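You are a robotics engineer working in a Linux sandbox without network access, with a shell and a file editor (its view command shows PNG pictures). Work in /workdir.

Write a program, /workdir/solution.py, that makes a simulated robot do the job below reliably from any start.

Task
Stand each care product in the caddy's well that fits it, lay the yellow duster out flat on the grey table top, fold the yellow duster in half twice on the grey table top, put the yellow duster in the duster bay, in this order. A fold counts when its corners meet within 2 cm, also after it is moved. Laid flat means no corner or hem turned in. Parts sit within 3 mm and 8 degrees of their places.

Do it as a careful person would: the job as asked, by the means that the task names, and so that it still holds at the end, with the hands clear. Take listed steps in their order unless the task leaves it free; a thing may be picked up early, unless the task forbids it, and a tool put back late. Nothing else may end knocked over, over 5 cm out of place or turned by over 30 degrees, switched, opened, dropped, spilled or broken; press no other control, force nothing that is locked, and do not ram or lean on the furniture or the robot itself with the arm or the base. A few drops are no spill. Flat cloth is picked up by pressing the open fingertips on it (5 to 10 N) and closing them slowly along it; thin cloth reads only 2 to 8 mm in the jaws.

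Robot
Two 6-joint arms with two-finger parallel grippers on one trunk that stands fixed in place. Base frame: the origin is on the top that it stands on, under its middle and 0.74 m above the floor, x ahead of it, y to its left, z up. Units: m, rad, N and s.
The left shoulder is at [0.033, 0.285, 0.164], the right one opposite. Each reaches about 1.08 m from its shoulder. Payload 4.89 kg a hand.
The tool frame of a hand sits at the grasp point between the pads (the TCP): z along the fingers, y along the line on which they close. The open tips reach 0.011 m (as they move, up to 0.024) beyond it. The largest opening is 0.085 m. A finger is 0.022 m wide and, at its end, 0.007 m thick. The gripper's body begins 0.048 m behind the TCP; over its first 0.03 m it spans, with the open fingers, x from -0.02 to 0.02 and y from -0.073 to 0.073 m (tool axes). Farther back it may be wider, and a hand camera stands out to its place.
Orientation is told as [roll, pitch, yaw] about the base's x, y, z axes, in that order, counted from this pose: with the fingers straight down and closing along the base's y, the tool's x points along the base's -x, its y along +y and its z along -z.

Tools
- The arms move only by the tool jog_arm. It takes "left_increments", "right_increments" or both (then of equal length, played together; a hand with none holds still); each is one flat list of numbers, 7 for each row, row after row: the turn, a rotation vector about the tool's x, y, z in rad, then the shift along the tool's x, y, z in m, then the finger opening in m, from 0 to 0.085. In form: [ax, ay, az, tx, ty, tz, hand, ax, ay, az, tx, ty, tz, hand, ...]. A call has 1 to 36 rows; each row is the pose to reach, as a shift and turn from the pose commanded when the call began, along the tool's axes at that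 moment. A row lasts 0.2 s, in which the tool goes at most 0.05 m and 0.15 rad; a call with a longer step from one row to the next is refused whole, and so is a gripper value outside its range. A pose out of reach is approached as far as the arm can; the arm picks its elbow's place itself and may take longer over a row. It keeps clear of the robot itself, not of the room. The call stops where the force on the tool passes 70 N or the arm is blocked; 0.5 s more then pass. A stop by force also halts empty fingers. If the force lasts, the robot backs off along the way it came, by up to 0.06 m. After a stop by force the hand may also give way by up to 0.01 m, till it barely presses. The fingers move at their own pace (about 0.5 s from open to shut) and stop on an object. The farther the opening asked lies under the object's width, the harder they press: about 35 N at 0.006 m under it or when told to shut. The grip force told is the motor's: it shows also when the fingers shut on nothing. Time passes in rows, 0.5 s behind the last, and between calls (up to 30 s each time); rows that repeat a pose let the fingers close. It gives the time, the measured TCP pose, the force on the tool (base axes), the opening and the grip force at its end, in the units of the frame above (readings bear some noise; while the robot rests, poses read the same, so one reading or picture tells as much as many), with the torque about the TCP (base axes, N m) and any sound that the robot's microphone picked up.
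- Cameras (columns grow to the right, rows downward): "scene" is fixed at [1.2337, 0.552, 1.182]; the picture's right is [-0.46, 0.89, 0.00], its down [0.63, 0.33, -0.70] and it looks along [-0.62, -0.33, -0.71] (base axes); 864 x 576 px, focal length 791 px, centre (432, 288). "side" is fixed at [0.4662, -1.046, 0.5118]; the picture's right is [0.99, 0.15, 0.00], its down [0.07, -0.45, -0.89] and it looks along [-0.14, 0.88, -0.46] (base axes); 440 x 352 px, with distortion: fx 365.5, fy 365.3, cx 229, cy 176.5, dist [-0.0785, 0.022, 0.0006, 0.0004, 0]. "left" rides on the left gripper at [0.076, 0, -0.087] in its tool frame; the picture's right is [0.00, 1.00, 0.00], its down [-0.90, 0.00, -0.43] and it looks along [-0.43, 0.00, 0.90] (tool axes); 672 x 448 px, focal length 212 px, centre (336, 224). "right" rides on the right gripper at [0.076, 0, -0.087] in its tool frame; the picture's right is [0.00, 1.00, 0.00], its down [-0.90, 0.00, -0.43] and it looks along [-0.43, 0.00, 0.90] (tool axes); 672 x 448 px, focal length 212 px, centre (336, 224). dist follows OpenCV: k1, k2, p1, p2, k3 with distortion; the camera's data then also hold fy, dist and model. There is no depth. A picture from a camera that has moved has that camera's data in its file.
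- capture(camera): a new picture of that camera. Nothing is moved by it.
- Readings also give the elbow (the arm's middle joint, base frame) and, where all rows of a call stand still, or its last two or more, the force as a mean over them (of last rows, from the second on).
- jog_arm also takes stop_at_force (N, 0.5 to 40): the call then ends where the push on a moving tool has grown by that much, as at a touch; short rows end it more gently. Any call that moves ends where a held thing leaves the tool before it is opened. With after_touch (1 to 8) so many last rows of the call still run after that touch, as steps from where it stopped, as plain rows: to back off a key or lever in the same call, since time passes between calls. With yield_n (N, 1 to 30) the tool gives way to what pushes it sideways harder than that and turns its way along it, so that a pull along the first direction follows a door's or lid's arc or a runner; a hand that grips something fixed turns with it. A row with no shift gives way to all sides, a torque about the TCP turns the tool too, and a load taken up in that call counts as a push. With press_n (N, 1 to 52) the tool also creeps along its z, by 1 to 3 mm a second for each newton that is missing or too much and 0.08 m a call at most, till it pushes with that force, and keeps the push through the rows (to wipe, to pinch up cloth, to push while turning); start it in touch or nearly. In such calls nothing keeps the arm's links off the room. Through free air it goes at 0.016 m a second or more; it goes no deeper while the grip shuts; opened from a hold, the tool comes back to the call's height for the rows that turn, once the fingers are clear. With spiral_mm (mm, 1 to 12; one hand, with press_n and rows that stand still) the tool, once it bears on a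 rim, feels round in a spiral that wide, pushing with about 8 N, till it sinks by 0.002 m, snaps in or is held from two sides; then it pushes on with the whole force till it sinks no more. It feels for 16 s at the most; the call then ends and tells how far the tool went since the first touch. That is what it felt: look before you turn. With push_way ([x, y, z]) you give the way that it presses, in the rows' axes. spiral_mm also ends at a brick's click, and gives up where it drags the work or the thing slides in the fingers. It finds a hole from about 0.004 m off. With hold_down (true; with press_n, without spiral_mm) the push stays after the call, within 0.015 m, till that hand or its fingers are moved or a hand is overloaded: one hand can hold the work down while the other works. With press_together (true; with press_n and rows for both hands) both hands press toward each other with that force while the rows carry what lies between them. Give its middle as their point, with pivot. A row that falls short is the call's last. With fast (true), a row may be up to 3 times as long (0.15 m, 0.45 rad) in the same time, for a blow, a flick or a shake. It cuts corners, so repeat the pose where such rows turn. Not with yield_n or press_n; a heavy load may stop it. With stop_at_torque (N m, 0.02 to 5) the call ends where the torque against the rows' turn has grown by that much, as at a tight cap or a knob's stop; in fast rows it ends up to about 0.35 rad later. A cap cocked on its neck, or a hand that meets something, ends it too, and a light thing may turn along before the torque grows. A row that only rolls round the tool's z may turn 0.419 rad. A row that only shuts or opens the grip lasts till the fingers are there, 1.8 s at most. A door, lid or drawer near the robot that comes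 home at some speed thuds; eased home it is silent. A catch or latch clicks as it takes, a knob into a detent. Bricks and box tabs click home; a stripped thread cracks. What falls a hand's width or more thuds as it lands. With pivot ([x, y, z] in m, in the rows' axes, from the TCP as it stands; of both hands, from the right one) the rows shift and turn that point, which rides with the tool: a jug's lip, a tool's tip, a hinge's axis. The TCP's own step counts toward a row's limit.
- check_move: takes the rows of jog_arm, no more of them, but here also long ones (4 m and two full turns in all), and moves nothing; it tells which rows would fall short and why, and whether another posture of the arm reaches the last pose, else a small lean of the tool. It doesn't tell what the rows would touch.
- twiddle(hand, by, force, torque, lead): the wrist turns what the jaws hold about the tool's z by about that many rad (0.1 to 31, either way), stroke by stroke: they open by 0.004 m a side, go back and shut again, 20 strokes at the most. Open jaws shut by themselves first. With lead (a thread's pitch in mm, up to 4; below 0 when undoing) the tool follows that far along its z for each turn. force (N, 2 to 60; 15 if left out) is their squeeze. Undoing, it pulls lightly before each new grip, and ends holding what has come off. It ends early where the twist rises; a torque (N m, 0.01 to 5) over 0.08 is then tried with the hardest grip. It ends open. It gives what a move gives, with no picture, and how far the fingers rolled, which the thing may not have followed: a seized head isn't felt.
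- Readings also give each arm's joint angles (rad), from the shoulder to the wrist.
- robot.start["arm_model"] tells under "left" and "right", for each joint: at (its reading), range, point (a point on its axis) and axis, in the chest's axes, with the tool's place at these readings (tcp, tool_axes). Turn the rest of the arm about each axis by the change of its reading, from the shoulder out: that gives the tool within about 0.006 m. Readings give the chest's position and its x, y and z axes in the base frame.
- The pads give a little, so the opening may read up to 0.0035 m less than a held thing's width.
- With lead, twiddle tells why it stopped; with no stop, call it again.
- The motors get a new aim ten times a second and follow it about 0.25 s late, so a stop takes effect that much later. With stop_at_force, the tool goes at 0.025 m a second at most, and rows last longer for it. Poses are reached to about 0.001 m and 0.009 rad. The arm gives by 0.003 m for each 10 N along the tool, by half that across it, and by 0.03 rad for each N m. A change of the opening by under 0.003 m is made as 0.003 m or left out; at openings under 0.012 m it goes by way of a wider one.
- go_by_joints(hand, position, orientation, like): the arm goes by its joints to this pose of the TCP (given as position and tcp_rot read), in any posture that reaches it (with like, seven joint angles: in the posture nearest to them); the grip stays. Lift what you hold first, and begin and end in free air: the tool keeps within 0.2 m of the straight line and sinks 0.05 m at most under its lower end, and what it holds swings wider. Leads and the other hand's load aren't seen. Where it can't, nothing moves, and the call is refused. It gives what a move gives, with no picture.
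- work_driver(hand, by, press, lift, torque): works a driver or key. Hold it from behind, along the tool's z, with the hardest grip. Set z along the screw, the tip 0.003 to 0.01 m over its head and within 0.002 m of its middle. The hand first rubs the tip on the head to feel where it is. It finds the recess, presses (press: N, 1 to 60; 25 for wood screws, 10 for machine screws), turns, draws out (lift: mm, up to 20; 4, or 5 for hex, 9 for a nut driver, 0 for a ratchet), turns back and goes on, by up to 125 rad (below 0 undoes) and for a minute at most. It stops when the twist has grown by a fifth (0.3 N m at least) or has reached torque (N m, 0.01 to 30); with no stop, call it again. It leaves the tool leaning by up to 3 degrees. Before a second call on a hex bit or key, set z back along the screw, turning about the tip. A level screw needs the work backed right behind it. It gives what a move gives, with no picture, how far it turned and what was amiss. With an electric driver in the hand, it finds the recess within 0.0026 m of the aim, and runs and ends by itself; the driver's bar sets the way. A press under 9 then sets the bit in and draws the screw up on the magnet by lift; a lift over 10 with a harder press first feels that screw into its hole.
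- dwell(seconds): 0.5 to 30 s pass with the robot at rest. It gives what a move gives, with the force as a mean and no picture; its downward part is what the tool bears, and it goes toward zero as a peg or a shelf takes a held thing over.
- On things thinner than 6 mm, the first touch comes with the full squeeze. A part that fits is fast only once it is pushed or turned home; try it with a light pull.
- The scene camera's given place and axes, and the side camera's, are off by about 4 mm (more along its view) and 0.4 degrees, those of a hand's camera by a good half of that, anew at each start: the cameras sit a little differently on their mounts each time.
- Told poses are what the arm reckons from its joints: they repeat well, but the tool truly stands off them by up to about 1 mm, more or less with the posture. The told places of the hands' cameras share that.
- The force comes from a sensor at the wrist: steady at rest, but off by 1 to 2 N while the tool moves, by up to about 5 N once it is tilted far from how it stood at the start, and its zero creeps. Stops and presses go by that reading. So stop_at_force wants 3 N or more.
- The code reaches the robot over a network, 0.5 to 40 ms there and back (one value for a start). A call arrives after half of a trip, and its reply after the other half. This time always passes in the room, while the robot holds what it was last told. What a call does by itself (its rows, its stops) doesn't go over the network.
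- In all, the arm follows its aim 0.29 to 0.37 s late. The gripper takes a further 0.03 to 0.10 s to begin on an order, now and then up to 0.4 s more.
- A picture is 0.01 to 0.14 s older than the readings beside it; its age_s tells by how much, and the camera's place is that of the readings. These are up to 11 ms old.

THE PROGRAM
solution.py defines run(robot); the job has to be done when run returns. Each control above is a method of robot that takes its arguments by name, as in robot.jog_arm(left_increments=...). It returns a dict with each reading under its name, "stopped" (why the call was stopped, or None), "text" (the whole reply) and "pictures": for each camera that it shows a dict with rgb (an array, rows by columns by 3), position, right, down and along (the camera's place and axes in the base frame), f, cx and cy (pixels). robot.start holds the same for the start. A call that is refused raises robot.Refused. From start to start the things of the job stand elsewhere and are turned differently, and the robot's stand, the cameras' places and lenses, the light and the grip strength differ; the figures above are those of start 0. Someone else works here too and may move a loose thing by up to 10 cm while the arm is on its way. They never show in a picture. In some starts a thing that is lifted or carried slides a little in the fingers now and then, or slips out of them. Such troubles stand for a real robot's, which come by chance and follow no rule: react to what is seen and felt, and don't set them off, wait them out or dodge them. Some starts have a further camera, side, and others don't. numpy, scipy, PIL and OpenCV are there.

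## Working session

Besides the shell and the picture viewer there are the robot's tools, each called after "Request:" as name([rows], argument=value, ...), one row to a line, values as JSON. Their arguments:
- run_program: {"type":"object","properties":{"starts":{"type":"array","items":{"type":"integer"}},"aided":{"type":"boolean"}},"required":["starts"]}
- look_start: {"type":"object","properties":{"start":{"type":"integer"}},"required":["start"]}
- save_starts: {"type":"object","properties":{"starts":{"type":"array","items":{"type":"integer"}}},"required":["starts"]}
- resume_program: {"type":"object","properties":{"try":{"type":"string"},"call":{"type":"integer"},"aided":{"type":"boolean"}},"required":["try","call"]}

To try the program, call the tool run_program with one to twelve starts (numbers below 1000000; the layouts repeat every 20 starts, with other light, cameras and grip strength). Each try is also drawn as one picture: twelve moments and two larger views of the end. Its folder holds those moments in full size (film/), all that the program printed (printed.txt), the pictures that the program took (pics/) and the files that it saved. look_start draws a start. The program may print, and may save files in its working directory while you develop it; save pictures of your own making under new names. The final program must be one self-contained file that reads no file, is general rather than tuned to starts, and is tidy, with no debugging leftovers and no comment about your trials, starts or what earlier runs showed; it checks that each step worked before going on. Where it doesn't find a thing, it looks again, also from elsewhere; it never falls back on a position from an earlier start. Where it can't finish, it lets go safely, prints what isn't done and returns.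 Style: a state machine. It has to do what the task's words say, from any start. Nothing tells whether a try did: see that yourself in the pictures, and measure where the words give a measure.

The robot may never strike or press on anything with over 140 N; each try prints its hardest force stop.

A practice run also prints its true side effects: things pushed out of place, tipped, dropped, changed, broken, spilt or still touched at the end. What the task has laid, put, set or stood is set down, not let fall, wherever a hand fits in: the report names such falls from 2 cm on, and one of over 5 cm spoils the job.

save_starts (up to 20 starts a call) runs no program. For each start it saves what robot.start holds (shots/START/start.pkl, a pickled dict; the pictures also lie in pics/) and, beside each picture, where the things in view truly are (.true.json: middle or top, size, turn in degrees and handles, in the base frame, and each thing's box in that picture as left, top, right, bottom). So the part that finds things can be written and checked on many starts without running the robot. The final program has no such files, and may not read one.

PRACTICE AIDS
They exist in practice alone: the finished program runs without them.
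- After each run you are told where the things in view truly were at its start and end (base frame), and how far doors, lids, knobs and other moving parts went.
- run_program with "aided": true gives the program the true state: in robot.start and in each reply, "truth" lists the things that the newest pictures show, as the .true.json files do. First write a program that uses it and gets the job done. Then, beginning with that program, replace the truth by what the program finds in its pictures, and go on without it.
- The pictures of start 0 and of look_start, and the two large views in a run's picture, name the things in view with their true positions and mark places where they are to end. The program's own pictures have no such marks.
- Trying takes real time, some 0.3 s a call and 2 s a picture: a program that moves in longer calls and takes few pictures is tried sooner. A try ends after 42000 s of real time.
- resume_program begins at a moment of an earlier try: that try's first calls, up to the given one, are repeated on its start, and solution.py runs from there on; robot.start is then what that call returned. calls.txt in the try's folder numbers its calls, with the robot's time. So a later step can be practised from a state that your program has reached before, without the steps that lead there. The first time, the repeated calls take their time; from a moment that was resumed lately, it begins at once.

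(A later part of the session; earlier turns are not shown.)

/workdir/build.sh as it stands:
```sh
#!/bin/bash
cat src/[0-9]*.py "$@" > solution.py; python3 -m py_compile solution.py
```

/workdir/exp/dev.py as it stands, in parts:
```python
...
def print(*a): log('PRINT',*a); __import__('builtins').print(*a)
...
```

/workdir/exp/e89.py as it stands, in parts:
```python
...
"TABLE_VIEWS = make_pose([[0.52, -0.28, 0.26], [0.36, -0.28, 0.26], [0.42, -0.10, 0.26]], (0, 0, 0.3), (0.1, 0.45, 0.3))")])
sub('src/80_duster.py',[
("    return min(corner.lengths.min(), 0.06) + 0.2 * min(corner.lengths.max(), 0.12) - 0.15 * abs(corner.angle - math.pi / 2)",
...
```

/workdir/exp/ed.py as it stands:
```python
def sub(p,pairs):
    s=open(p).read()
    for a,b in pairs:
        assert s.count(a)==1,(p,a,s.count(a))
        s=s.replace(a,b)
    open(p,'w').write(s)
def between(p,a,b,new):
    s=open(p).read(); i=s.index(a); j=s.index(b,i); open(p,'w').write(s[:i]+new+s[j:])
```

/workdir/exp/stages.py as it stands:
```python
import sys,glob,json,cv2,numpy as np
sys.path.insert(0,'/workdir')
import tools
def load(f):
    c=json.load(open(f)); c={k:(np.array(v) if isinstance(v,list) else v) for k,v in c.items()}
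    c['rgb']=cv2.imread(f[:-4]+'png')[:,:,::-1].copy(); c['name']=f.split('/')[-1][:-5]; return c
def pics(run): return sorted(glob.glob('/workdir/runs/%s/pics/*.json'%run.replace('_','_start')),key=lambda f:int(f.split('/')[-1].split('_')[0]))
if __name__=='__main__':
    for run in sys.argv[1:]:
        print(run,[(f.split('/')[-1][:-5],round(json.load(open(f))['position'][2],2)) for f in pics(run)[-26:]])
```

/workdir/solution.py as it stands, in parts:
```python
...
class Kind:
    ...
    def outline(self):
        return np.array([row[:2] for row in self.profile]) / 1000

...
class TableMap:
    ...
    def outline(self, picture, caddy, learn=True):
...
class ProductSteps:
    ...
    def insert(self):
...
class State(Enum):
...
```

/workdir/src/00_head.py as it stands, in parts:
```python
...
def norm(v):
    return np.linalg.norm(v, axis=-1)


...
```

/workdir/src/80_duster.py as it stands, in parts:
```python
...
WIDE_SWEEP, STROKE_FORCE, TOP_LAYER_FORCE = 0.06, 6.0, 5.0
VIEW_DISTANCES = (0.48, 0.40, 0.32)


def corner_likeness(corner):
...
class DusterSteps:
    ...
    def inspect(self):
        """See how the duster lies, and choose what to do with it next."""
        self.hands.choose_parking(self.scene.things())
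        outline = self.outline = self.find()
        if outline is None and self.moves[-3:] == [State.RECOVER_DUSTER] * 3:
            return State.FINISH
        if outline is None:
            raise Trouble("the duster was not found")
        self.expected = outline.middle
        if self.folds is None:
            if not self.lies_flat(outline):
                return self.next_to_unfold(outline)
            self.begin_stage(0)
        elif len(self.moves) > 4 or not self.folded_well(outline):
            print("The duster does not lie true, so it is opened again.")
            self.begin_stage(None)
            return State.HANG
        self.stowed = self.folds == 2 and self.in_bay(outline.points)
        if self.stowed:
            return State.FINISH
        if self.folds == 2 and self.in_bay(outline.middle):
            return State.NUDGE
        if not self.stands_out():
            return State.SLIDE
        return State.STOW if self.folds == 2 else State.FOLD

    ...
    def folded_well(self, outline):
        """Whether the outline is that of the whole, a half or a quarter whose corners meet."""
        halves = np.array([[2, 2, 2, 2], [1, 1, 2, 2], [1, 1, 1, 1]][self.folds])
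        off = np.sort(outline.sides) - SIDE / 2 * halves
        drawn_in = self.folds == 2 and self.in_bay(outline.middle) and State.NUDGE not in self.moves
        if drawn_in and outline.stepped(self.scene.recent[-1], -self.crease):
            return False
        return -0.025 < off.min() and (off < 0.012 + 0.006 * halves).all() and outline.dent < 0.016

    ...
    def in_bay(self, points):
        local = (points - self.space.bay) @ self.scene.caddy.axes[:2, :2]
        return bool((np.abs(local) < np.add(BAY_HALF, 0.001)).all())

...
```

```bash
cd /workdir && stat -c '%y %n' old/solution_086.py old/solution_085.py runs/086_start1002/calls.txt runs/086_start1010/calls.txt runs/085_start62/calls.txt runs/084_start40/calls.txt 2>/dev/null; python - <<'E'
import sys; sys.path.insert(0,'exp')
from ed import sub
sub('src/80_duster.py',[("""        drawn_in = self.folds == 2 and self.in_bay(outline.middle) and State.NUDGE not in self.moves
        if drawn_in and outline.stepped(self.scene.recent[-1], -self.crease):
            return False
""","""        if self.folds == 2 and self.in_bay(outline.middle):
            stepped = State.NUDGE not in self.moves and outline.stepped(self.scene.recent[-1], -self.crease)
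            if stepped or np.ptp(outline.sides) > SKEW:
                return False
"""),("""VIEW_DISTANCES = (0.48, 0.40, 0.32)
""","""VIEW_DISTANCES = (0.48, 0.40, 0.32)
SKEW = 0.016  # the sides of the folded duster differ by more than this where its layers have shifted
""")])
E
./build.sh && python lint.py solution.py; diff solution.py old/solution_086.py; awk 'length>120' solution.py | wc -l; sed -n 1,68p solution.py
```

```text
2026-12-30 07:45:06.075245155 +0000 old/solution_086.py
1970-01-01 00:00:00.000000000 +0000 runs/086_start1002/calls.txt
1970-01-01 00:00:00.000000000 +0000 runs/086_start1010/calls.txt
1970-01-01 00:00:00.000000000 +0000 runs/085_start62/calls.txt
1970-01-01 00:00:00.000000000 +0000 runs/084_start40/calls.txt
unused local out in wire
unused local up in wire
unused local y in caddy_wire
unused local radii in room_gap
unused local leg in rows_through
unused local count in arrange
unused local thing in misses
unused local k in genexpr
unused local part in likeness
unused local steps in __init__
unused local contour in distance
unused local reach in tip
unused local offset in with_way
unused local start in slides
unused local turned_at in slides
unused local hands in insert
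unused local hand in insert
unused local doubled in hang
unused local flaws in spread
unused local shares in smooth
unused local height in push
unused local shares in release_hem
unused local common in release_hem
unused local way in release_hem
unused local shifts in release_end
unused local passed in recover
unused globals []
unused methods []
long lines []
2142d2141
< SKEW = 0.016  # the sides of the folded duster differ by more than this where its layers have shifted
2242,2245c2241,2243
<         if self.folds == 2 and self.in_bay(outline.middle):
<             stepped = State.NUDGE not in self.moves and outline.stepped(self.scene.recent[-1], -self.crease)
<             if stepped or np.ptp(outline.sides) > SKEW:
<                 return False
---
>         drawn_in = self.folds == 2 and self.in_bay(outline.middle) and State.NUDGE not in self.moves
>         if drawn_in and outline.stepped(self.scene.recent[-1], -self.crease):
>             return False
0
"""Stand seven care products in their wells, then spread, fold and stow a duster.

The job is a state machine (class Job, at the end). Below it lie a model of the
two arms, a motion layer, and the picture analysis for caddy, products and cloth.

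A pose is the array [x, y, z, yaw, pitch, roll] of a hand's grasp point in the
base frame. Its yaw is not wrapped: it stays within half a turn of the arm's
heading, so that a straight line between two poses never winds up the wrist.
"""
import itertools
import math
import time
from collections import Counter, deque
from dataclasses import dataclass, replace
from enum import Enum, auto
from functools import cached_property

import cv2
import numpy as np
from scipy import ndimage
from scipy.spatial.transform import Rotation

HANDS = ("left", "right")
OTHER = {"left": "right", "right": "left"}
UP, AHEAD = np.array([0.0, 0.0, 1.0]), np.array([1.0, 0.0])
OPEN = 0.085


class Trouble(Exception):
    """A step has not worked; the state machine decides how to go on."""


def norm(v):
    return np.linalg.norm(v, axis=-1)


def unit(v):
    v = np.asarray(v, float)
    return v / np.maximum(norm(v), 1e-9)[..., None]


def dot(a, b):
    return (a * b).sum(-1)


def wrap(angle, period=2 * math.pi):
    return (angle + period / 2) % period - period / 2


def bearing(v):
    v = np.asarray(v)
    return np.arctan2(v[..., 1], v[..., 0])


def direction(angle):
    return np.stack([np.cos(angle), np.sin(angle)], -1)


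def across(v):
    """The plane vector v turned left by a right angle."""
    return np.stack([-v[..., 1], v[..., 0]], -1)


def at_height(xy, z):
    xy = np.asarray(xy, float)[..., :2]
    return np.concatenate([xy, np.broadcast_to(z, xy.shape[:-1])[..., None]], -1)
```

```bash
cd /workdir && for r in 083 084 085 086; do for f in runs/${r}_*/calls.txt; do tail -1 $f | awk '{printf "%d ", $2}'; done; echo; done; cp solution.py old/solution_087.py; rm -rf old/src_087; cp -r src old/src_087; python -c "import solution"
```

```text
381 545 523 636 491 419 431 402 417 498 566 493 
786 769 632 651 863 465 768 840 594 812 771 766 
518 777 578 535 487 483 773 851 461 785 469 765 
505 483 1407 506 876 522 574 636 612 547 449 503 
```

Request:
run_program(starts=[1012,1013,1014,1015,1016,1017,1018,1019,1020,1021,1022,1023], aided=false)

```text
start 1012: the program ran to its end; ended at 825 s after 383 calls; force stops 0; side effects: none; picture: runs/087_start1012/film.png
truly, at the start (base frame, m): oak oil bottle middle [0.383, -0.061, 0.053], turned -118.0 degrees; touch-up paint pot middle [0.145, -0.306, 0.03], turned -52.0 degrees; wax brush middle [0.168, -0.218, 0.053], turned 121.0 degrees; scratch pen middle [0.302, -0.105, 0.038], turned 117.0 degrees; beeswax tin middle [0.432, -0.203, 0.022], turned -14.0 degrees; glue bottle middle [0.275, -0.05, 0.044], turned 140.0 degrees; wax filler stick middle [0.504, -0.038, 0.03], turned -3.0 degrees; yellow duster middle [0.373, 0.08, 0.017], its own corners [[0.412, -0.008, 0.001], [0.342, 0.078, 0.001], [0.371, 0.205, 0.001], [0.475, 0.038, 0.001]], 35% lying open; grey table top top [0.25, 0.1, 0.0], turned 90.0 degrees; duster bay top [0.442, 0.43, 0.006], turned 90.0 degrees; oak caddy middle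 [0.385, 0.43, 0.017], turned 90.0 degrees
truly, at the end (base frame, m): oak oil bottle middle [0.251, 0.35, 0.059], turned 31.0 degrees; touch-up paint pot middle [0.255, 0.507, 0.036], turned 144.0 degrees; wax brush middle [0.244, 0.405, 0.059], turned -88.0 degrees; scratch pen middle [0.241, 0.451, 0.044], turned 108.0 degrees; beeswax tin middle [0.301, 0.43, 0.028], turned -13.0 degrees; glue bottle middle [0.31, 0.357, 0.05], turned 145.0 degrees; wax filler stick middle [0.312, 0.504, 0.036], turned 0.0 degrees; yellow duster middle [0.441, 0.434, 0.011], its own corners [[0.515, 0.353, 0.012], [0.507, 0.353, 0.022], [0.524, 0.366, 0.014], [0.515, 0.354, 0.009]], 26% lying open; grey table top top [0.25, 0.1, 0.0], turned 90.0 degrees; duster bay top [0.442, 0.43, 0.006], turned 90.0 degrees; oak caddy middle [0.385, 0.43, 0.017], turned 90.0 degrees
open_out: stopped in row 4 (left hand): the held thing left the tool; the commanded pose is now the measured one
spread: stopped in row 4 (left hand): the held thing left the tool; the commanded pose is now the measured one
Done.

start 1013: the program ran to its end; ended at 465 s after 239 calls; force stops 0; side effects: none; picture: runs/087_start1013/film.png
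truly, at the start (base frame, m): oak oil bottle middle [0.45, -0.144, 0.053], turned 63.0 degrees; touch-up paint pot middle [0.298, -0.186, 0.03], turned -7.0 degrees; wax brush middle [0.219, -0.37, 0.053], turned 121.0 degrees; scratch pen middle [0.227, -0.236, 0.038], turned 80.0 degrees; beeswax tin middle [0.449, -0.329, 0.022], turned 71.0 degrees; glue bottle middle [0.534, -0.36, 0.044], turned -49.0 degrees; wax filler stick middle [0.555, -0.307, 0.03], turned -142.0 degrees; yellow duster middle [0.356, 0.015, 0.018], its own corners [[0.384, -0.077, 0.001], [0.356, 0.025, 0.001], [0.381, 0.134, 0.001], [0.471, 0.012, 0.001]], 30% lying open; grey table top top [0.25, 0.0, 0.0], turned 90.0 degrees; duster bay top [0.442, 0.33, 0.006], turned 90.0 degrees; oak caddy middle [0.385, 0.33, 0.017], turned 90.0 degrees
truly, at the end (base frame, m): oak oil bottle middle [0.25, 0.25, 0.059], turned 63.0 degrees; touch-up paint pot middle [0.255, 0.407, 0.036], turned -8.0 degrees; wax brush middle [0.243, 0.304, 0.059], turned 60.0 degrees; scratch pen middle [0.243, 0.349, 0.044], turned -70.0 degrees; beeswax tin middle [0.302, 0.33, 0.028], turned 56.0 degrees; glue bottle middle [0.311, 0.256, 0.05], turned 130.0 degrees; wax filler stick middle [0.313, 0.404, 0.036], turned 180.0 degrees; yellow duster middle [0.441, 0.331, 0.01], its own corners [[0.519, 0.256, 0.007], [0.52, 0.254, 0.009], [0.518, 0.252, 0.01], [0.52, 0.255, 0.01]], 27% lying open; grey table top top [0.25, 0.0, 0.0], turned 90.0 degrees; duster bay top [0.442, 0.33, 0.006], turned 90.0 degrees; oak caddy middle [0.385, 0.33, 0.017], turned 90.0 degrees
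Done.

start 1014: the program ran to its end; ended at 504 s after 251 calls; force stops 0; side effects: none; picture: runs/087_start1014/film.png
truly, at the start (base frame, m): oak oil bottle middle [0.55, -0.244, 0.053], turned -20.0 degrees; touch-up paint pot middle [0.436, -0.305, 0.03], turned -174.0 degrees; wax brush middle [0.187, -0.215, 0.053], turned 101.0 degrees; scratch pen middle [0.191, -0.164, 0.038], turned 62.0 degrees; beeswax tin middle [0.256, -0.054, 0.022], turned -102.0 degrees; glue bottle middle [0.379, -0.175, 0.044], turned 144.0 degrees; wax filler stick middle [0.127, -0.174, 0.03], turned 41.0 degrees; yellow duster middle [0.322, 0.076, 0.021], its own corners [[0.367, 0.017, 0.001], [0.308, 0.087, 0.002], [0.308, 0.188, 0.002], [0.371, 0.034, 0.022]], 27% lying open; grey table top top [0.25, 0.1, 0.0], turned 90.0 degrees; duster bay top [0.442, 0.43, 0.006], turned 90.0 degrees; oak caddy middle [0.385, 0.43, 0.017], turned 90.0 degrees
truly, at the end (base frame, m): oak oil bottle middle [0.253, 0.346, 0.059], turned -65.0 degrees; touch-up paint pot middle [0.255, 0.504, 0.036], turned -172.0 degrees; wax brush middle [0.245, 0.4, 0.059], turned -124.0 degrees; scratch pen middle [0.243, 0.445, 0.044], turned -13.0 degrees; beeswax tin middle [0.302, 0.427, 0.028], turned -102.0 degrees; glue bottle middle [0.312, 0.352, 0.05], turned 146.0 degrees; wax filler stick middle [0.313, 0.5, 0.036], turned -179.0 degrees; yellow duster middle [0.447, 0.429, 0.01], its own corners [[0.529, 0.356, 0.009], [0.524, 0.352, 0.011], [0.529, 0.357, 0.011], [0.53, 0.356, 0.007]], 26% lying open; grey table top top [0.25, 0.1, 0.0], turned 90.0 degrees; duster bay top [0.443, 0.428, 0.006], turned 90.0 degrees; oak caddy middle [0.386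, 0.427, 0.017], turned 90.0 degrees
smooth: the duster cannot be reached
Done.

start 1015: the program ran to its end; ended at 747 s after 354 calls; force stops 0; side effects: none; picture: runs/087_start1015/film.png
truly, at the start (base frame, m): oak oil bottle middle [0.316, -0.141, 0.053], turned 62.0 degrees; touch-up paint pot middle [0.06, -0.239, 0.03], turned 119.0 degrees; wax brush middle [0.213, -0.249, 0.053], turned 72.0 degrees; scratch pen middle [0.329, -0.285, 0.038], turned 102.0 degrees; beeswax tin middle [0.445, -0.109, 0.022], turned 121.0 degrees; glue bottle middle [0.264, -0.274, 0.044], turned 101.0 degrees; wax filler stick middle [0.182, -0.196, 0.03], turned 135.0 degrees; yellow duster middle [0.383, 0.017, 0.018], its own corners [[0.452, -0.056, 0.001], [0.378, 0.03, 0.004], [0.347, 0.131, 0.001], [0.468, 0.007, 0.001]], 28% lying open; grey table top top [0.25, 0.0, 0.0], turned 90.0 degrees; duster bay top [0.442, 0.33, 0.006], turned 90.0 degrees; oak caddy middle [0.385, 0.33, 0.017], turned 90.0 degrees
truly, at the end (base frame, m): oak oil bottle middle [0.25, 0.25, 0.059], turned -80.0 degrees; touch-up paint pot middle [0.255, 0.407, 0.036], turned 34.0 degrees; wax brush middle [0.243, 0.305, 0.059], turned 88.0 degrees; scratch pen middle [0.242, 0.349, 0.044], turned 151.0 degrees; beeswax tin middle [0.302, 0.33, 0.028], turned 107.0 degrees; glue bottle middle [0.311, 0.256, 0.05], turned -79.0 degrees; wax filler stick middle [0.312, 0.404, 0.036], turned -180.0 degrees; yellow duster middle [0.442, 0.326, 0.01], its own corners [[0.522, 0.247, 0.009], [0.516, 0.244, 0.012], [0.521, 0.249, 0.013], [0.518, 0.251, 0.007]], 26% lying open; grey table top top [0.25, 0.0, 0.0], turned 90.0 degrees; duster bay top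 [0.442, 0.33, 0.006], turned 90.0 degrees
carry: stopped in row 2 (right hand): the held thing left the tool; the commanded pose is now the measured one
carry: stopped in row 2 (left hand): the held thing left the tool; the commanded pose is now the measured one
carry: stopped in row 3 (right hand): the held thing left the tool; the commanded pose is now the measured one
fold: stopped in row 20 (left hand): the held thing left the tool; the commanded pose is now the measured one
Done.

start 1016: the program ran to its end; ended at 496 s after 255 calls; force stops 0; side effects: none; picture: runs/087_start1016/film.png
truly, at the start (base frame, m): oak oil bottle middle [0.168, -0.282, 0.053], turned -76.0 degrees; touch-up paint pot middle [0.536, -0.166, 0.03], turned 78.0 degrees; wax brush middle [0.193, -0.218, 0.053], turned 53.0 degrees; scratch pen middle [0.253, -0.19, 0.038], turned 95.0 degrees; beeswax tin middle [0.468, -0.281, 0.022], turned -153.0 degrees; glue bottle middle [0.359, -0.309, 0.044], turned 138.0 degrees; wax filler stick middle [0.245, -0.041, 0.03], turned 121.0 degrees; yellow duster middle [0.318, 0.05, 0.017], its own corners [[0.357, -0.031, 0.001], [0.28, 0.048, 0.001], [0.311, 0.173, 0.001], [0.422, 0.023, 0.001]], 32% lying open; grey table top top [0.25, 0.1, 0.0], turned 90.0 degrees; duster bay top [0.442, 0.43, 0.006], turned 90.0 degrees; oak caddy middle [0.385, 0.43, 0.017], turned 90.0 degrees
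truly, at the end (base frame, m): oak oil bottle middle [0.251, 0.35, 0.059], turned 178.0 degrees; touch-up paint pot middle [0.254, 0.507, 0.036], turned 78.0 degrees; wax brush middle [0.243, 0.404, 0.059], turned -169.0 degrees; scratch pen middle [0.241, 0.45, 0.044], turned 80.0 degrees; beeswax tin middle [0.302, 0.431, 0.028], turned -102.0 degrees; glue bottle middle [0.311, 0.356, 0.05], turned 138.0 degrees; wax filler stick middle [0.312, 0.504, 0.036], turned 90.0 degrees; yellow duster middle [0.446, 0.432, 0.01], its own corners [[0.367, 0.355, 0.007], [0.397, 0.386, 0.047], [0.372, 0.349, 0.009], [0.369, 0.356, 0.009]], 27% lying open; grey table top top [0.25, 0.1, 0.0], turned 90.0 degrees; duster bay top [0.442, 0.43, 0.006], turned 90.0 degrees; oak caddy middle [0.385, 0.43, 0.017], turned 90.0 degrees
carry: stopped in row 2 (left hand): the held thing left the tool; the commanded pose is now the measured one
Done.

start 1017: the program ran to its end; ended at 456 s after 237 calls; force stops 0; side effects: none; picture: runs/087_start1017/film.png
truly, at the start (base frame, m): oak oil bottle middle [0.404, -0.33, 0.053], turned -87.0 degrees; touch-up paint pot middle [0.216, -0.389, 0.03], turned -76.0 degrees; wax brush middle [0.152, -0.204, 0.053], turned 125.0 degrees; scratch pen middle [0.376, -0.203, 0.038], turned 70.0 degrees; beeswax tin middle [0.445, -0.205, 0.022], turned 16.0 degrees; glue bottle middle [0.409, -0.469, 0.044], turned 17.0 degrees; wax filler stick middle [0.172, -0.139, 0.03], turned -110.0 degrees; yellow duster middle [0.323, 0.01, 0.017], its own corners [[0.375, -0.073, 0.001], [0.291, 0.004, 0.001], [0.298, 0.139, 0.001], [0.417, -0.015, 0.001]], 31% lying open; grey table top top [0.25, 0.0, 0.0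], turned 90.0 degrees; duster bay top [0.442, 0.33, 0.006], turned 90.0 degrees; oak caddy middle [0.385, 0.33, 0.017], turned 90.0 degrees
truly, at the end (base frame, m): oak oil bottle middle [0.25, 0.25, 0.059], turned -86.0 degrees; touch-up paint pot middle [0.254, 0.407, 0.036], turned -106.0 degrees; wax brush middle [0.243, 0.305, 0.059], turned 139.0 degrees; scratch pen middle [0.241, 0.35, 0.044], turned 145.0 degrees; beeswax tin middle [0.302, 0.33, 0.028], turned 0.0 degrees; glue bottle middle [0.311, 0.257, 0.05], turned -167.0 degrees; wax filler stick middle [0.313, 0.404, 0.036], turned 180.0 degrees; yellow duster middle [0.443, 0.326, 0.01], its own corners [[0.524, 0.251, 0.007], [0.522, 0.249, 0.008], [0.517, 0.246, 0.009], [0.518, 0.247, 0.011]], 26% lying open; grey table top top [0.25, 0.0, 0.0], turned 90.0 degrees; duster bay top [0.442, 0.33, 0.006], turned 90.0 degrees; oak caddy middle [0.385, 0.33, 0.017], turned 90.0 degrees
Done.

start 1018: the program ran to its end; ended at 1138 s after 564 calls; force stops 0; side effects: none; picture: runs/087_start1018/film.png
truly, at the start (base frame, m): oak oil bottle middle [0.455, -0.296, 0.053], turned 176.0 degrees; touch-up paint pot middle [0.52, -0.148, 0.03], turned 91.0 degrees; wax brush middle [0.386, -0.236, 0.053], turned 85.0 degrees; scratch pen middle [0.329, -0.204, 0.038], turned 87.0 degrees; beeswax tin middle [0.136, -0.256, 0.022], turned -92.0 degrees; glue bottle middle [0.525, -0.308, 0.044], turned -10.0 degrees; wax filler stick middle [0.375, -0.068, 0.03], turned 142.0 degrees; yellow duster middle [0.398, 0.078, 0.018], its own corners [[0.409, -0.013, 0.001], [0.384, 0.092, 0.001], [0.439, 0.183, 0.001], [0.5, 0.025, 0.003]], 33% lying open; grey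 table top top [0.25, 0.1, 0.0], turned 90.0 degrees; duster bay top [0.442, 0.43, 0.006], turned 90.0 degrees; oak caddy middle [0.385, 0.43, 0.017], turned 90.0 degrees
truly, at the end (base frame, m): oak oil bottle middle [0.252, 0.351, 0.059], turned 56.0 degrees; touch-up paint pot middle [0.253, 0.507, 0.036], turned 91.0 degrees; wax brush middle [0.243, 0.404, 0.059], turned -174.0 degrees; scratch pen middle [0.241, 0.45, 0.044], turned 72.0 degrees; beeswax tin middle [0.303, 0.43, 0.028], turned 162.0 degrees; glue bottle middle [0.311, 0.357, 0.05], turned -10.0 degrees; wax filler stick middle [0.312, 0.504, 0.036], turned -180.0 degrees; yellow duster middle [0.442, 0.43, 0.01], its own corners [[0.518, 0.35, 0.012], [0.509, 0.347, 0.014], [0.516, 0.351, 0.015], [0.518, 0.352, 0.007]], 26% lying open; grey table top top [0.25, 0.1, 0.0], turned 90.0 degrees; duster bay top [0.442, 0.43, 0.006], turned 90.0 degrees; oak caddy middle [0.385, 0.43, 0.017], turned 90.0 degrees
spread: stopped in row 4 (right hand): the held thing left the tool; the commanded pose is now the measured one
Done.

start 1019: the program ran to its end; ended at 598 s after 301 calls; force stops 0; side effects: none; picture: runs/087_start1019/film.png
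truly, at the start (base frame, m): oak oil bottle middle [0.39, -0.302, 0.053], turned -90.0 degrees; touch-up paint pot middle [0.503, -0.133, 0.03], turned -31.0 degrees; wax brush middle [0.332, -0.246, 0.053], turned 77.0 degrees; scratch pen middle [0.276, -0.241, 0.038], turned 125.0 degrees; beeswax tin middle [0.123, -0.178, 0.022], turned 69.0 degrees; glue bottle middle [0.195, -0.288, 0.044], turned 85.0 degrees; wax filler stick middle [0.469, -0.42, 0.03], turned -134.0 degrees; yellow duster middle [0.408, -0.003, 0.016], its own corners [[0.422, -0.109, 0.001], [0.369, 0.0, 0.001], [0.432, 0.117, 0.001], [0.494, -0.067, 0.001]], 32% lying open; grey table top top [0.25, 0.0, 0.0], turned 90.0 degrees; duster bay top [0.442, 0.33, 0.006], turned 90.0 degrees; oak caddy middle [0.385, 0.33, 0.017], turned 90.0 degrees
truly, at the end (base frame, m): oak oil bottle middle [0.252, 0.25, 0.059], turned -89.0 degrees; touch-up paint pot middle [0.255, 0.408, 0.036], turned -32.0 degrees; wax brush middle [0.243, 0.306, 0.059], turned 33.0 degrees; scratch pen middle [0.241, 0.349, 0.044], turned 5.0 degrees; beeswax tin middle [0.302, 0.331, 0.028], turned 54.0 degrees; glue bottle middle [0.312, 0.257, 0.05], turned 39.0 degrees; wax filler stick middle [0.313, 0.405, 0.036], turned 180.0 degrees; yellow duster middle [0.447, 0.331, 0.01], its own corners [[0.525, 0.251, 0.014], [0.525, 0.263, 0.015], [0.528, 0.258, 0.007], [0.529, 0.257, 0.009]], 27% lying open; grey table top top [0.25, 0.0, 0.0], turned 90.0 degrees; duster bay top [0.442, 0.33, 0.006], turned 90.0 degrees; oak caddy middle [0.385, 0.33, 0.017], turned 90.0 degrees
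spread: the duster has slipped
Done.

start 1020: the program ran to its end; ended at 469 s after 237 calls; force stops 0; side effects: none; picture: runs/087_start1020/film.png
truly, at the start (base frame, m): oak oil bottle middle [0.355, -0.363, 0.053], turned -158.0 degrees; touch-up paint pot middle [0.231, -0.355, 0.03], turned -159.0 degrees; wax brush middle [0.225, -0.197, 0.053], turned 57.0 degrees; scratch pen middle [0.351, -0.144, 0.038], turned 113.0 degrees; beeswax tin middle [0.482, -0.249, 0.022], turned -26.0 degrees; glue bottle middle [0.417, -0.144, 0.044], turned -76.0 degrees; wax filler stick middle [0.134, -0.262, 0.03], turned 102.0 degrees; yellow duster middle [0.344, 0.078, 0.017], its own corners [[0.361, -0.015, 0.001], [0.313, 0.087, 0.001], [0.383, 0.188, 0.001], [0.458, 0.049, 0.001]], 32% lying open; grey table top top [0.25, 0.05, 0.0], turned 90.0 degrees; duster bay top [0.442, 0.38, 0.006], turned 90.0 degrees; oak caddy middle [0.385, 0.38, 0.017], turned 90.0 degrees
truly, at the end (base frame, m): oak oil bottle middle [0.251, 0.3, 0.059], turned -129.0 degrees; touch-up paint pot middle [0.254, 0.458, 0.036], turned 125.0 degrees; wax brush middle [0.243, 0.354, 0.059], turned -64.0 degrees; scratch pen middle [0.243, 0.4, 0.044], turned 99.0 degrees; beeswax tin middle [0.302, 0.38, 0.028], turned -27.0 degrees; glue bottle middle [0.311, 0.306, 0.05], turned -76.0 degrees; wax filler stick middle [0.313, 0.454, 0.036], turned -90.0 degrees; yellow duster middle [0.448, 0.382, 0.01], its own corners [[0.528, 0.307, 0.007], [0.529, 0.306, 0.01], [0.524, 0.301, 0.011], [0.525, 0.309, 0.012]], 26% lying open; grey table top top [0.25, 0.05, 0.0], turned 90.0 degrees; duster bay top [0.442, 0.38, 0.006], turned 90.0 degrees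; oak caddy middle [0.385, 0.38, 0.017], turned 90.0 degrees
Done.

start 1021: the program ran to its end; ended at 451 s after 234 calls; force stops 0; side effects: none; picture: runs/087_start1021/film.png
truly, at the start (base frame, m): oak oil bottle middle [0.281, -0.473, 0.053], turned -138.0 degrees; touch-up paint pot middle [0.498, -0.323, 0.03], turned 171.0 degrees; wax brush middle [0.267, -0.316, 0.053], turned 103.0 degrees; scratch pen middle [0.266, -0.375, 0.038], turned 127.0 degrees; beeswax tin middle [0.499, -0.442, 0.022], turned 138.0 degrees; glue bottle middle [0.425, -0.198, 0.044], turned 28.0 degrees; wax filler stick middle [0.312, -0.22, 0.03], turned -69.0 degrees; yellow duster middle [0.341, -0.063, 0.016], its own corners [[0.328, -0.17, 0.001], [0.311, -0.055, 0.001], [0.404, 0.032, 0.001], [0.418, -0.141, 0.001]], 30% lying open; duster bay top [0.442, 0.28, 0.006], turned 90.0 degrees; oak caddy middle [0.385, 0.28, 0.017], turned 90.0 degrees
truly, at the end (base frame, m): oak oil bottle middle [0.252, 0.2, 0.059], turned 147.0 degrees; touch-up paint pot middle [0.254, 0.357, 0.036], turned -116.0 degrees; wax brush middle [0.243, 0.255, 0.059], turned 134.0 degrees; scratch pen middle [0.242, 0.299, 0.044], turned 21.0 degrees; beeswax tin middle [0.303, 0.279, 0.028], turned -57.0 degrees; glue bottle middle [0.311, 0.205, 0.05], turned 28.0 degrees; wax filler stick middle [0.312, 0.354, 0.036], turned 0.0 degrees; yellow duster middle [0.435, 0.283, 0.01], its own corners [[0.514, 0.206, 0.007], [0.513, 0.203, 0.008], [0.507, 0.202, 0.009], [0.506, 0.205, 0.011]], 26% lying open; grey table top top [0.25, -0.05, 0.0], turned 90.0 degrees; duster bay top [0.442, 0.28, 0.006], turned 90.0 degrees
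Done.

start 1022: the program ran to its end; ended at 443 s after 235 calls; force stops 0; side effects: none; picture: runs/087_start1022/film.png
truly, at the start (base frame, m): oak oil bottle middle [0.52, -0.145, 0.053], turned 141.0 degrees; touch-up paint pot middle [0.353, -0.387, 0.03], turned -45.0 degrees; wax brush middle [0.181, -0.35, 0.053], turned 73.0 degrees; scratch pen middle [0.292, -0.212, 0.038], turned 110.0 degrees; beeswax tin middle [0.474, -0.289, 0.022], turned -105.0 degrees; glue bottle middle [0.452, -0.472, 0.044], turned -3.0 degrees; wax filler stick middle [0.33, -0.12, 0.03], turned -78.0 degrees; yellow duster middle [0.399, -0.011, 0.019], its own corners [[0.429, -0.122, 0.001], [0.403, 0.028, 0.001], [0.437, 0.101, 0.001], [0.483, -0.059, 0.002]], 28% lying open; grey table top top [0.25, 0.0, 0.0], turned 90.0 degrees; duster bay top [0.442, 0.33, 0.006], turned 90.0 degrees; oak caddy middle [0.385, 0.33, 0.017], turned 90.0 degrees
truly, at the end (base frame, m): oak oil bottle middle [0.251, 0.249, 0.059], turned 141.0 degrees; touch-up paint pot middle [0.255, 0.408, 0.036], turned -45.0 degrees; wax brush middle [0.242, 0.305, 0.059], turned 72.0 degrees; scratch pen middle [0.241, 0.35, 0.044], turned 94.0 degrees; beeswax tin middle [0.302, 0.331, 0.028], turned -118.0 degrees; glue bottle middle [0.31, 0.256, 0.05], turned 177.0 degrees; wax filler stick middle [0.312, 0.405, 0.036], turned -89.0 degrees; yellow duster middle [0.447, 0.331, 0.01], its own corners [[0.527, 0.259, 0.007], [0.528, 0.261, 0.008], [0.527, 0.254, 0.009], [0.525, 0.256, 0.011]], 26% lying open; grey table top top [0.25, 0.0, 0.0], turned 90.0 degrees; duster bay top [0.442, 0.33, 0.006], turned 90.0 degrees; oak caddy middle [0.385, 0.33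, 0.017], turned 90.0 degrees
Done.

start 1023: the program ran to its end; ended at 528 s after 268 calls; force stops 0; side effects: none; picture: runs/087_start1023/film.png
truly, at the start (base frame, m): oak oil bottle middle [0.379, -0.195, 0.053], turned -4.0 degrees; touch-up paint pot middle [0.477, -0.459, 0.03], turned 64.0 degrees; wax brush middle [0.227, -0.355, 0.053], turned 107.0 degrees; scratch pen middle [0.273, -0.273, 0.038], turned 93.0 degrees; beeswax tin middle [0.149, -0.294, 0.022], turned 131.0 degrees; glue bottle middle [0.485, -0.157, 0.044], turned 122.0 degrees; wax filler stick middle [0.553, -0.228, 0.03], turned 60.0 degrees; yellow duster middle [0.306, 0.008, 0.018], its own corners [[0.319, -0.091, 0.001], [0.281, 0.02, 0.001], [0.327, 0.134, 0.001], [0.37, -0.049, 0.001]], 30% lying open; duster bay top [0.442, 0.33, 0.006], turned 90.0 degrees; oak caddy middle [0.385, 0.33, 0.017], turned 90.0 degrees
truly, at the end (base frame, m): oak oil bottle middle [0.25, 0.249, 0.059], turned -5.0 degrees; touch-up paint pot middle [0.255, 0.406, 0.036], turned 64.0 degrees; wax brush middle [0.243, 0.304, 0.059], turned 48.0 degrees; scratch pen middle [0.242, 0.349, 0.044], turned 78.0 degrees; beeswax tin middle [0.303, 0.329, 0.028], turned 71.0 degrees; glue bottle middle [0.311, 0.256, 0.05], turned 123.0 degrees; wax filler stick middle [0.313, 0.404, 0.036], turned 90.0 degrees; yellow duster middle [0.439, 0.33, 0.01], its own corners [[0.365, 0.244, 0.015], [0.363, 0.25, 0.009], [0.362, 0.25, 0.007], [0.364, 0.264, 0.018]], 27% lying open; grey table top top [0.25, 0.0, 0.0], turned 90.0 degrees; duster bay top [0.442, 0.33, 0.006], turned 90.0 degrees; oak caddy middle [0.385, 0.33, 0.017], turned 90.0 degrees
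Done.
```

```bash
cd /workdir && cat > exp/res087.py <<'E'
import numpy as np
C={1012:[[0.515, 0.353, 0.012], [0.507, 0.353, 0.022], [0.524, 0.366, 0.014], [0.515, 0.354, 0.009]],
1013:[[0.519, 0.256, 0.007], [0.52, 0.254, 0.009], [0.518, 0.252, 0.01], [0.52, 0.255, 0.01]],
1014:[[0.529, 0.356, 0.009], [0.524, 0.352, 0.011], [0.529, 0.357, 0.011], [0.53, 0.356, 0.007]],
1015:[[0.522, 0.247, 0.009], [0.516, 0.244, 0.012], [0.521, 0.249, 0.013], [0.518, 0.251, 0.007]],
1016:[[0.367, 0.355, 0.007], [0.397, 0.386, 0.047], [0.372, 0.349, 0.009], [0.369, 0.356, 0.009]],
1017:[[0.524, 0.251, 0.007], [0.522, 0.249, 0.008], [0.517, 0.246, 0.009], [0.518, 0.247, 0.011]],
1018:[[0.518, 0.35, 0.012], [0.509, 0.347, 0.014], [0.516, 0.351, 0.015], [0.518, 0.352, 0.007]],
1019:[[0.525, 0.251, 0.014], [0.525, 0.263, 0.015], [0.528, 0.258, 0.007], [0.529, 0.257, 0.009]],
1020:[[0.528, 0.307, 0.007], [0.529, 0.306, 0.01], [0.524, 0.301, 0.011], [0.525, 0.309, 0.012]],
1021:[[0.514, 0.206, 0.007], [0.513, 0.203, 0.008], [0.507, 0.202, 0.009], [0.506, 0.205, 0.011]],
1022:[[0.527, 0.259, 0.007], [0.528, 0.261, 0.008], [0.527, 0.254, 0.009], [0.525, 0.256, 0.011]],
1023:[[0.365, 0.244, 0.015], [0.363, 0.25, 0.009], [0.362, 0.25, 0.007], [0.364, 0.264, 0.018]]}
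np.set_printoptions(precision=1,suppress=True)
for k,c in C.items():
    c=np.array(c); D=np.linalg.norm(c[:,None]-c,axis=-1)*1000; print(k,round(D.max(),1),'01 12 23 30 | 02 13',np.array([D[0,1],D[1,2],D[2,3],D[3,0],D[0,2],D[1,3]]))
E
python exp/res087.py; cat exp/stages3.py; python exp/stages3.py 087_1012 087_1016 087_1023 087_1019
```

```text
1012 22.8 01 12 23 30 | 02 13 [12.8 22.8 15.8  3.2 15.9 15.3]
1013 5.1 01 12 23 30 | 02 13 [3.  3.  3.6 3.3 5.1 1.4]
1014 8.2 01 12 23 30 | 02 13 [6.7 7.1 4.2 2.2 2.2 8.2]
1015 8.8 01 12 23 30 | 02 13 [7.3 7.1 7.  6.  4.6 8.8]
1016 58.8 01 12 23 30 | 02 13 [58.8 58.6  7.6  3.   8.1 55.9]
1017 8.8 01 12 23 30 | 02 13 [3.  5.9 2.4 8.2 8.8 5.4]
1018 12.4 01 12 23 30 | 02 13 [ 9.7  8.1  8.3  5.4  3.7 12.4]
1019 12.0 01 12 23 30 | 02 13 [12.   9.9  2.4  8.8 10.3  9.4]
1020 8.2 01 12 23 30 | 02 13 [3.3 7.1 8.1 6.2 8.2 5.4]
1021 9.0 01 12 23 30 | 02 13 [3.3 6.2 3.7 9.  8.3 7.9]
1022 7.1 01 12 23 30 | 02 13 [2.4 7.1 3.5 5.4 5.4 6.6]
1023 20.2 01 12 23 30 | 02 13 [ 8.7  2.2 17.9 20.2 10.4 16.7]
import sys; sys.path.insert(0,'/workdir/exp')
from stages import *
from solution import *
NOARMS=(np.array([[0,0,-5.]]),np.array([.001]))
def cad_of(run):
    c=[load(f) for f in pics(run)[:8] if 'left' in f and not f.split('/')[-1].startswith('000')][0]
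    return find_caddy([Picture(c,NOARMS)])[0]
if __name__=='__main__':
  ims=[];lab=[]
  for run in sys.argv[1:]:
    F=pics(run); Z=[json.load(open(f))['position'][2] for f in F]; cad=cad_of(run); M=TableMap()
    hi=[i for i,z in enumerate(Z) if z>.44]; mid=[i for i,z in enumerate(Z) if .36<z<.44 and i>hi[-1]]; lo=[i for i,z in enumerate(Z) if .29<z<.36 and i>mid[-1]]
    for i in hi[:-2]: M.outline(Picture(load(F[i]),NOARMS),cad)
    out=[]
    for i,half in ((hi[-2],.21),(mid[0],.21),(mid[-1],.21),(lo[0],.12),(lo[-1],.12)):
        c=load(F[i]); o=M.outline(Picture(c,NOARMS),cad); x,y=o.middle
        out.append('%s d%.1f'%((np.sort(o.sides)*1000).round().astype(int).tolist(),o.dent*1000))
        ims.append(cv2.resize(tools.rect(c,x-half,x+half,y-half,y+half,.004,half/160),(320,320))); lab.append(run[4:]+' '+c['name'])
    print(run,' | '.join(out),flush=True)
  tools.grid(ims,5,'v/g.png',lab)
087_1012 [323, 323, 326, 329] d6.0 | [161, 163, 326, 334] d4.4 | [163, 163, 323, 335] d6.2 | [163, 165, 166, 170] d4.3 | [161, 162, 166, 169] d10.4
087_1016 [320, 326, 326, 327] d5.1 | [159, 163, 325, 330] d4.4 | [162, 162, 326, 330] d3.9 | [164, 165, 166, 166] d4.2 | [159, 160, 166, 168] d5.9
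087_1023 [320, 321, 324, 328] d5.5 | [160, 161, 325, 330] d4.7 | [161, 161, 325, 331] d5.7 | [163, 163, 165, 169] d3.4 | [157, 161, 164, 167] d3.9
087_1019 [317, 318, 321, 324] d9.4 | [157, 162, 323, 328] d5.6 | [157, 161, 326, 328] d4.9 | [163, 163, 165, 166] d4.6 | [163, 165, 165, 170] d4.6
```

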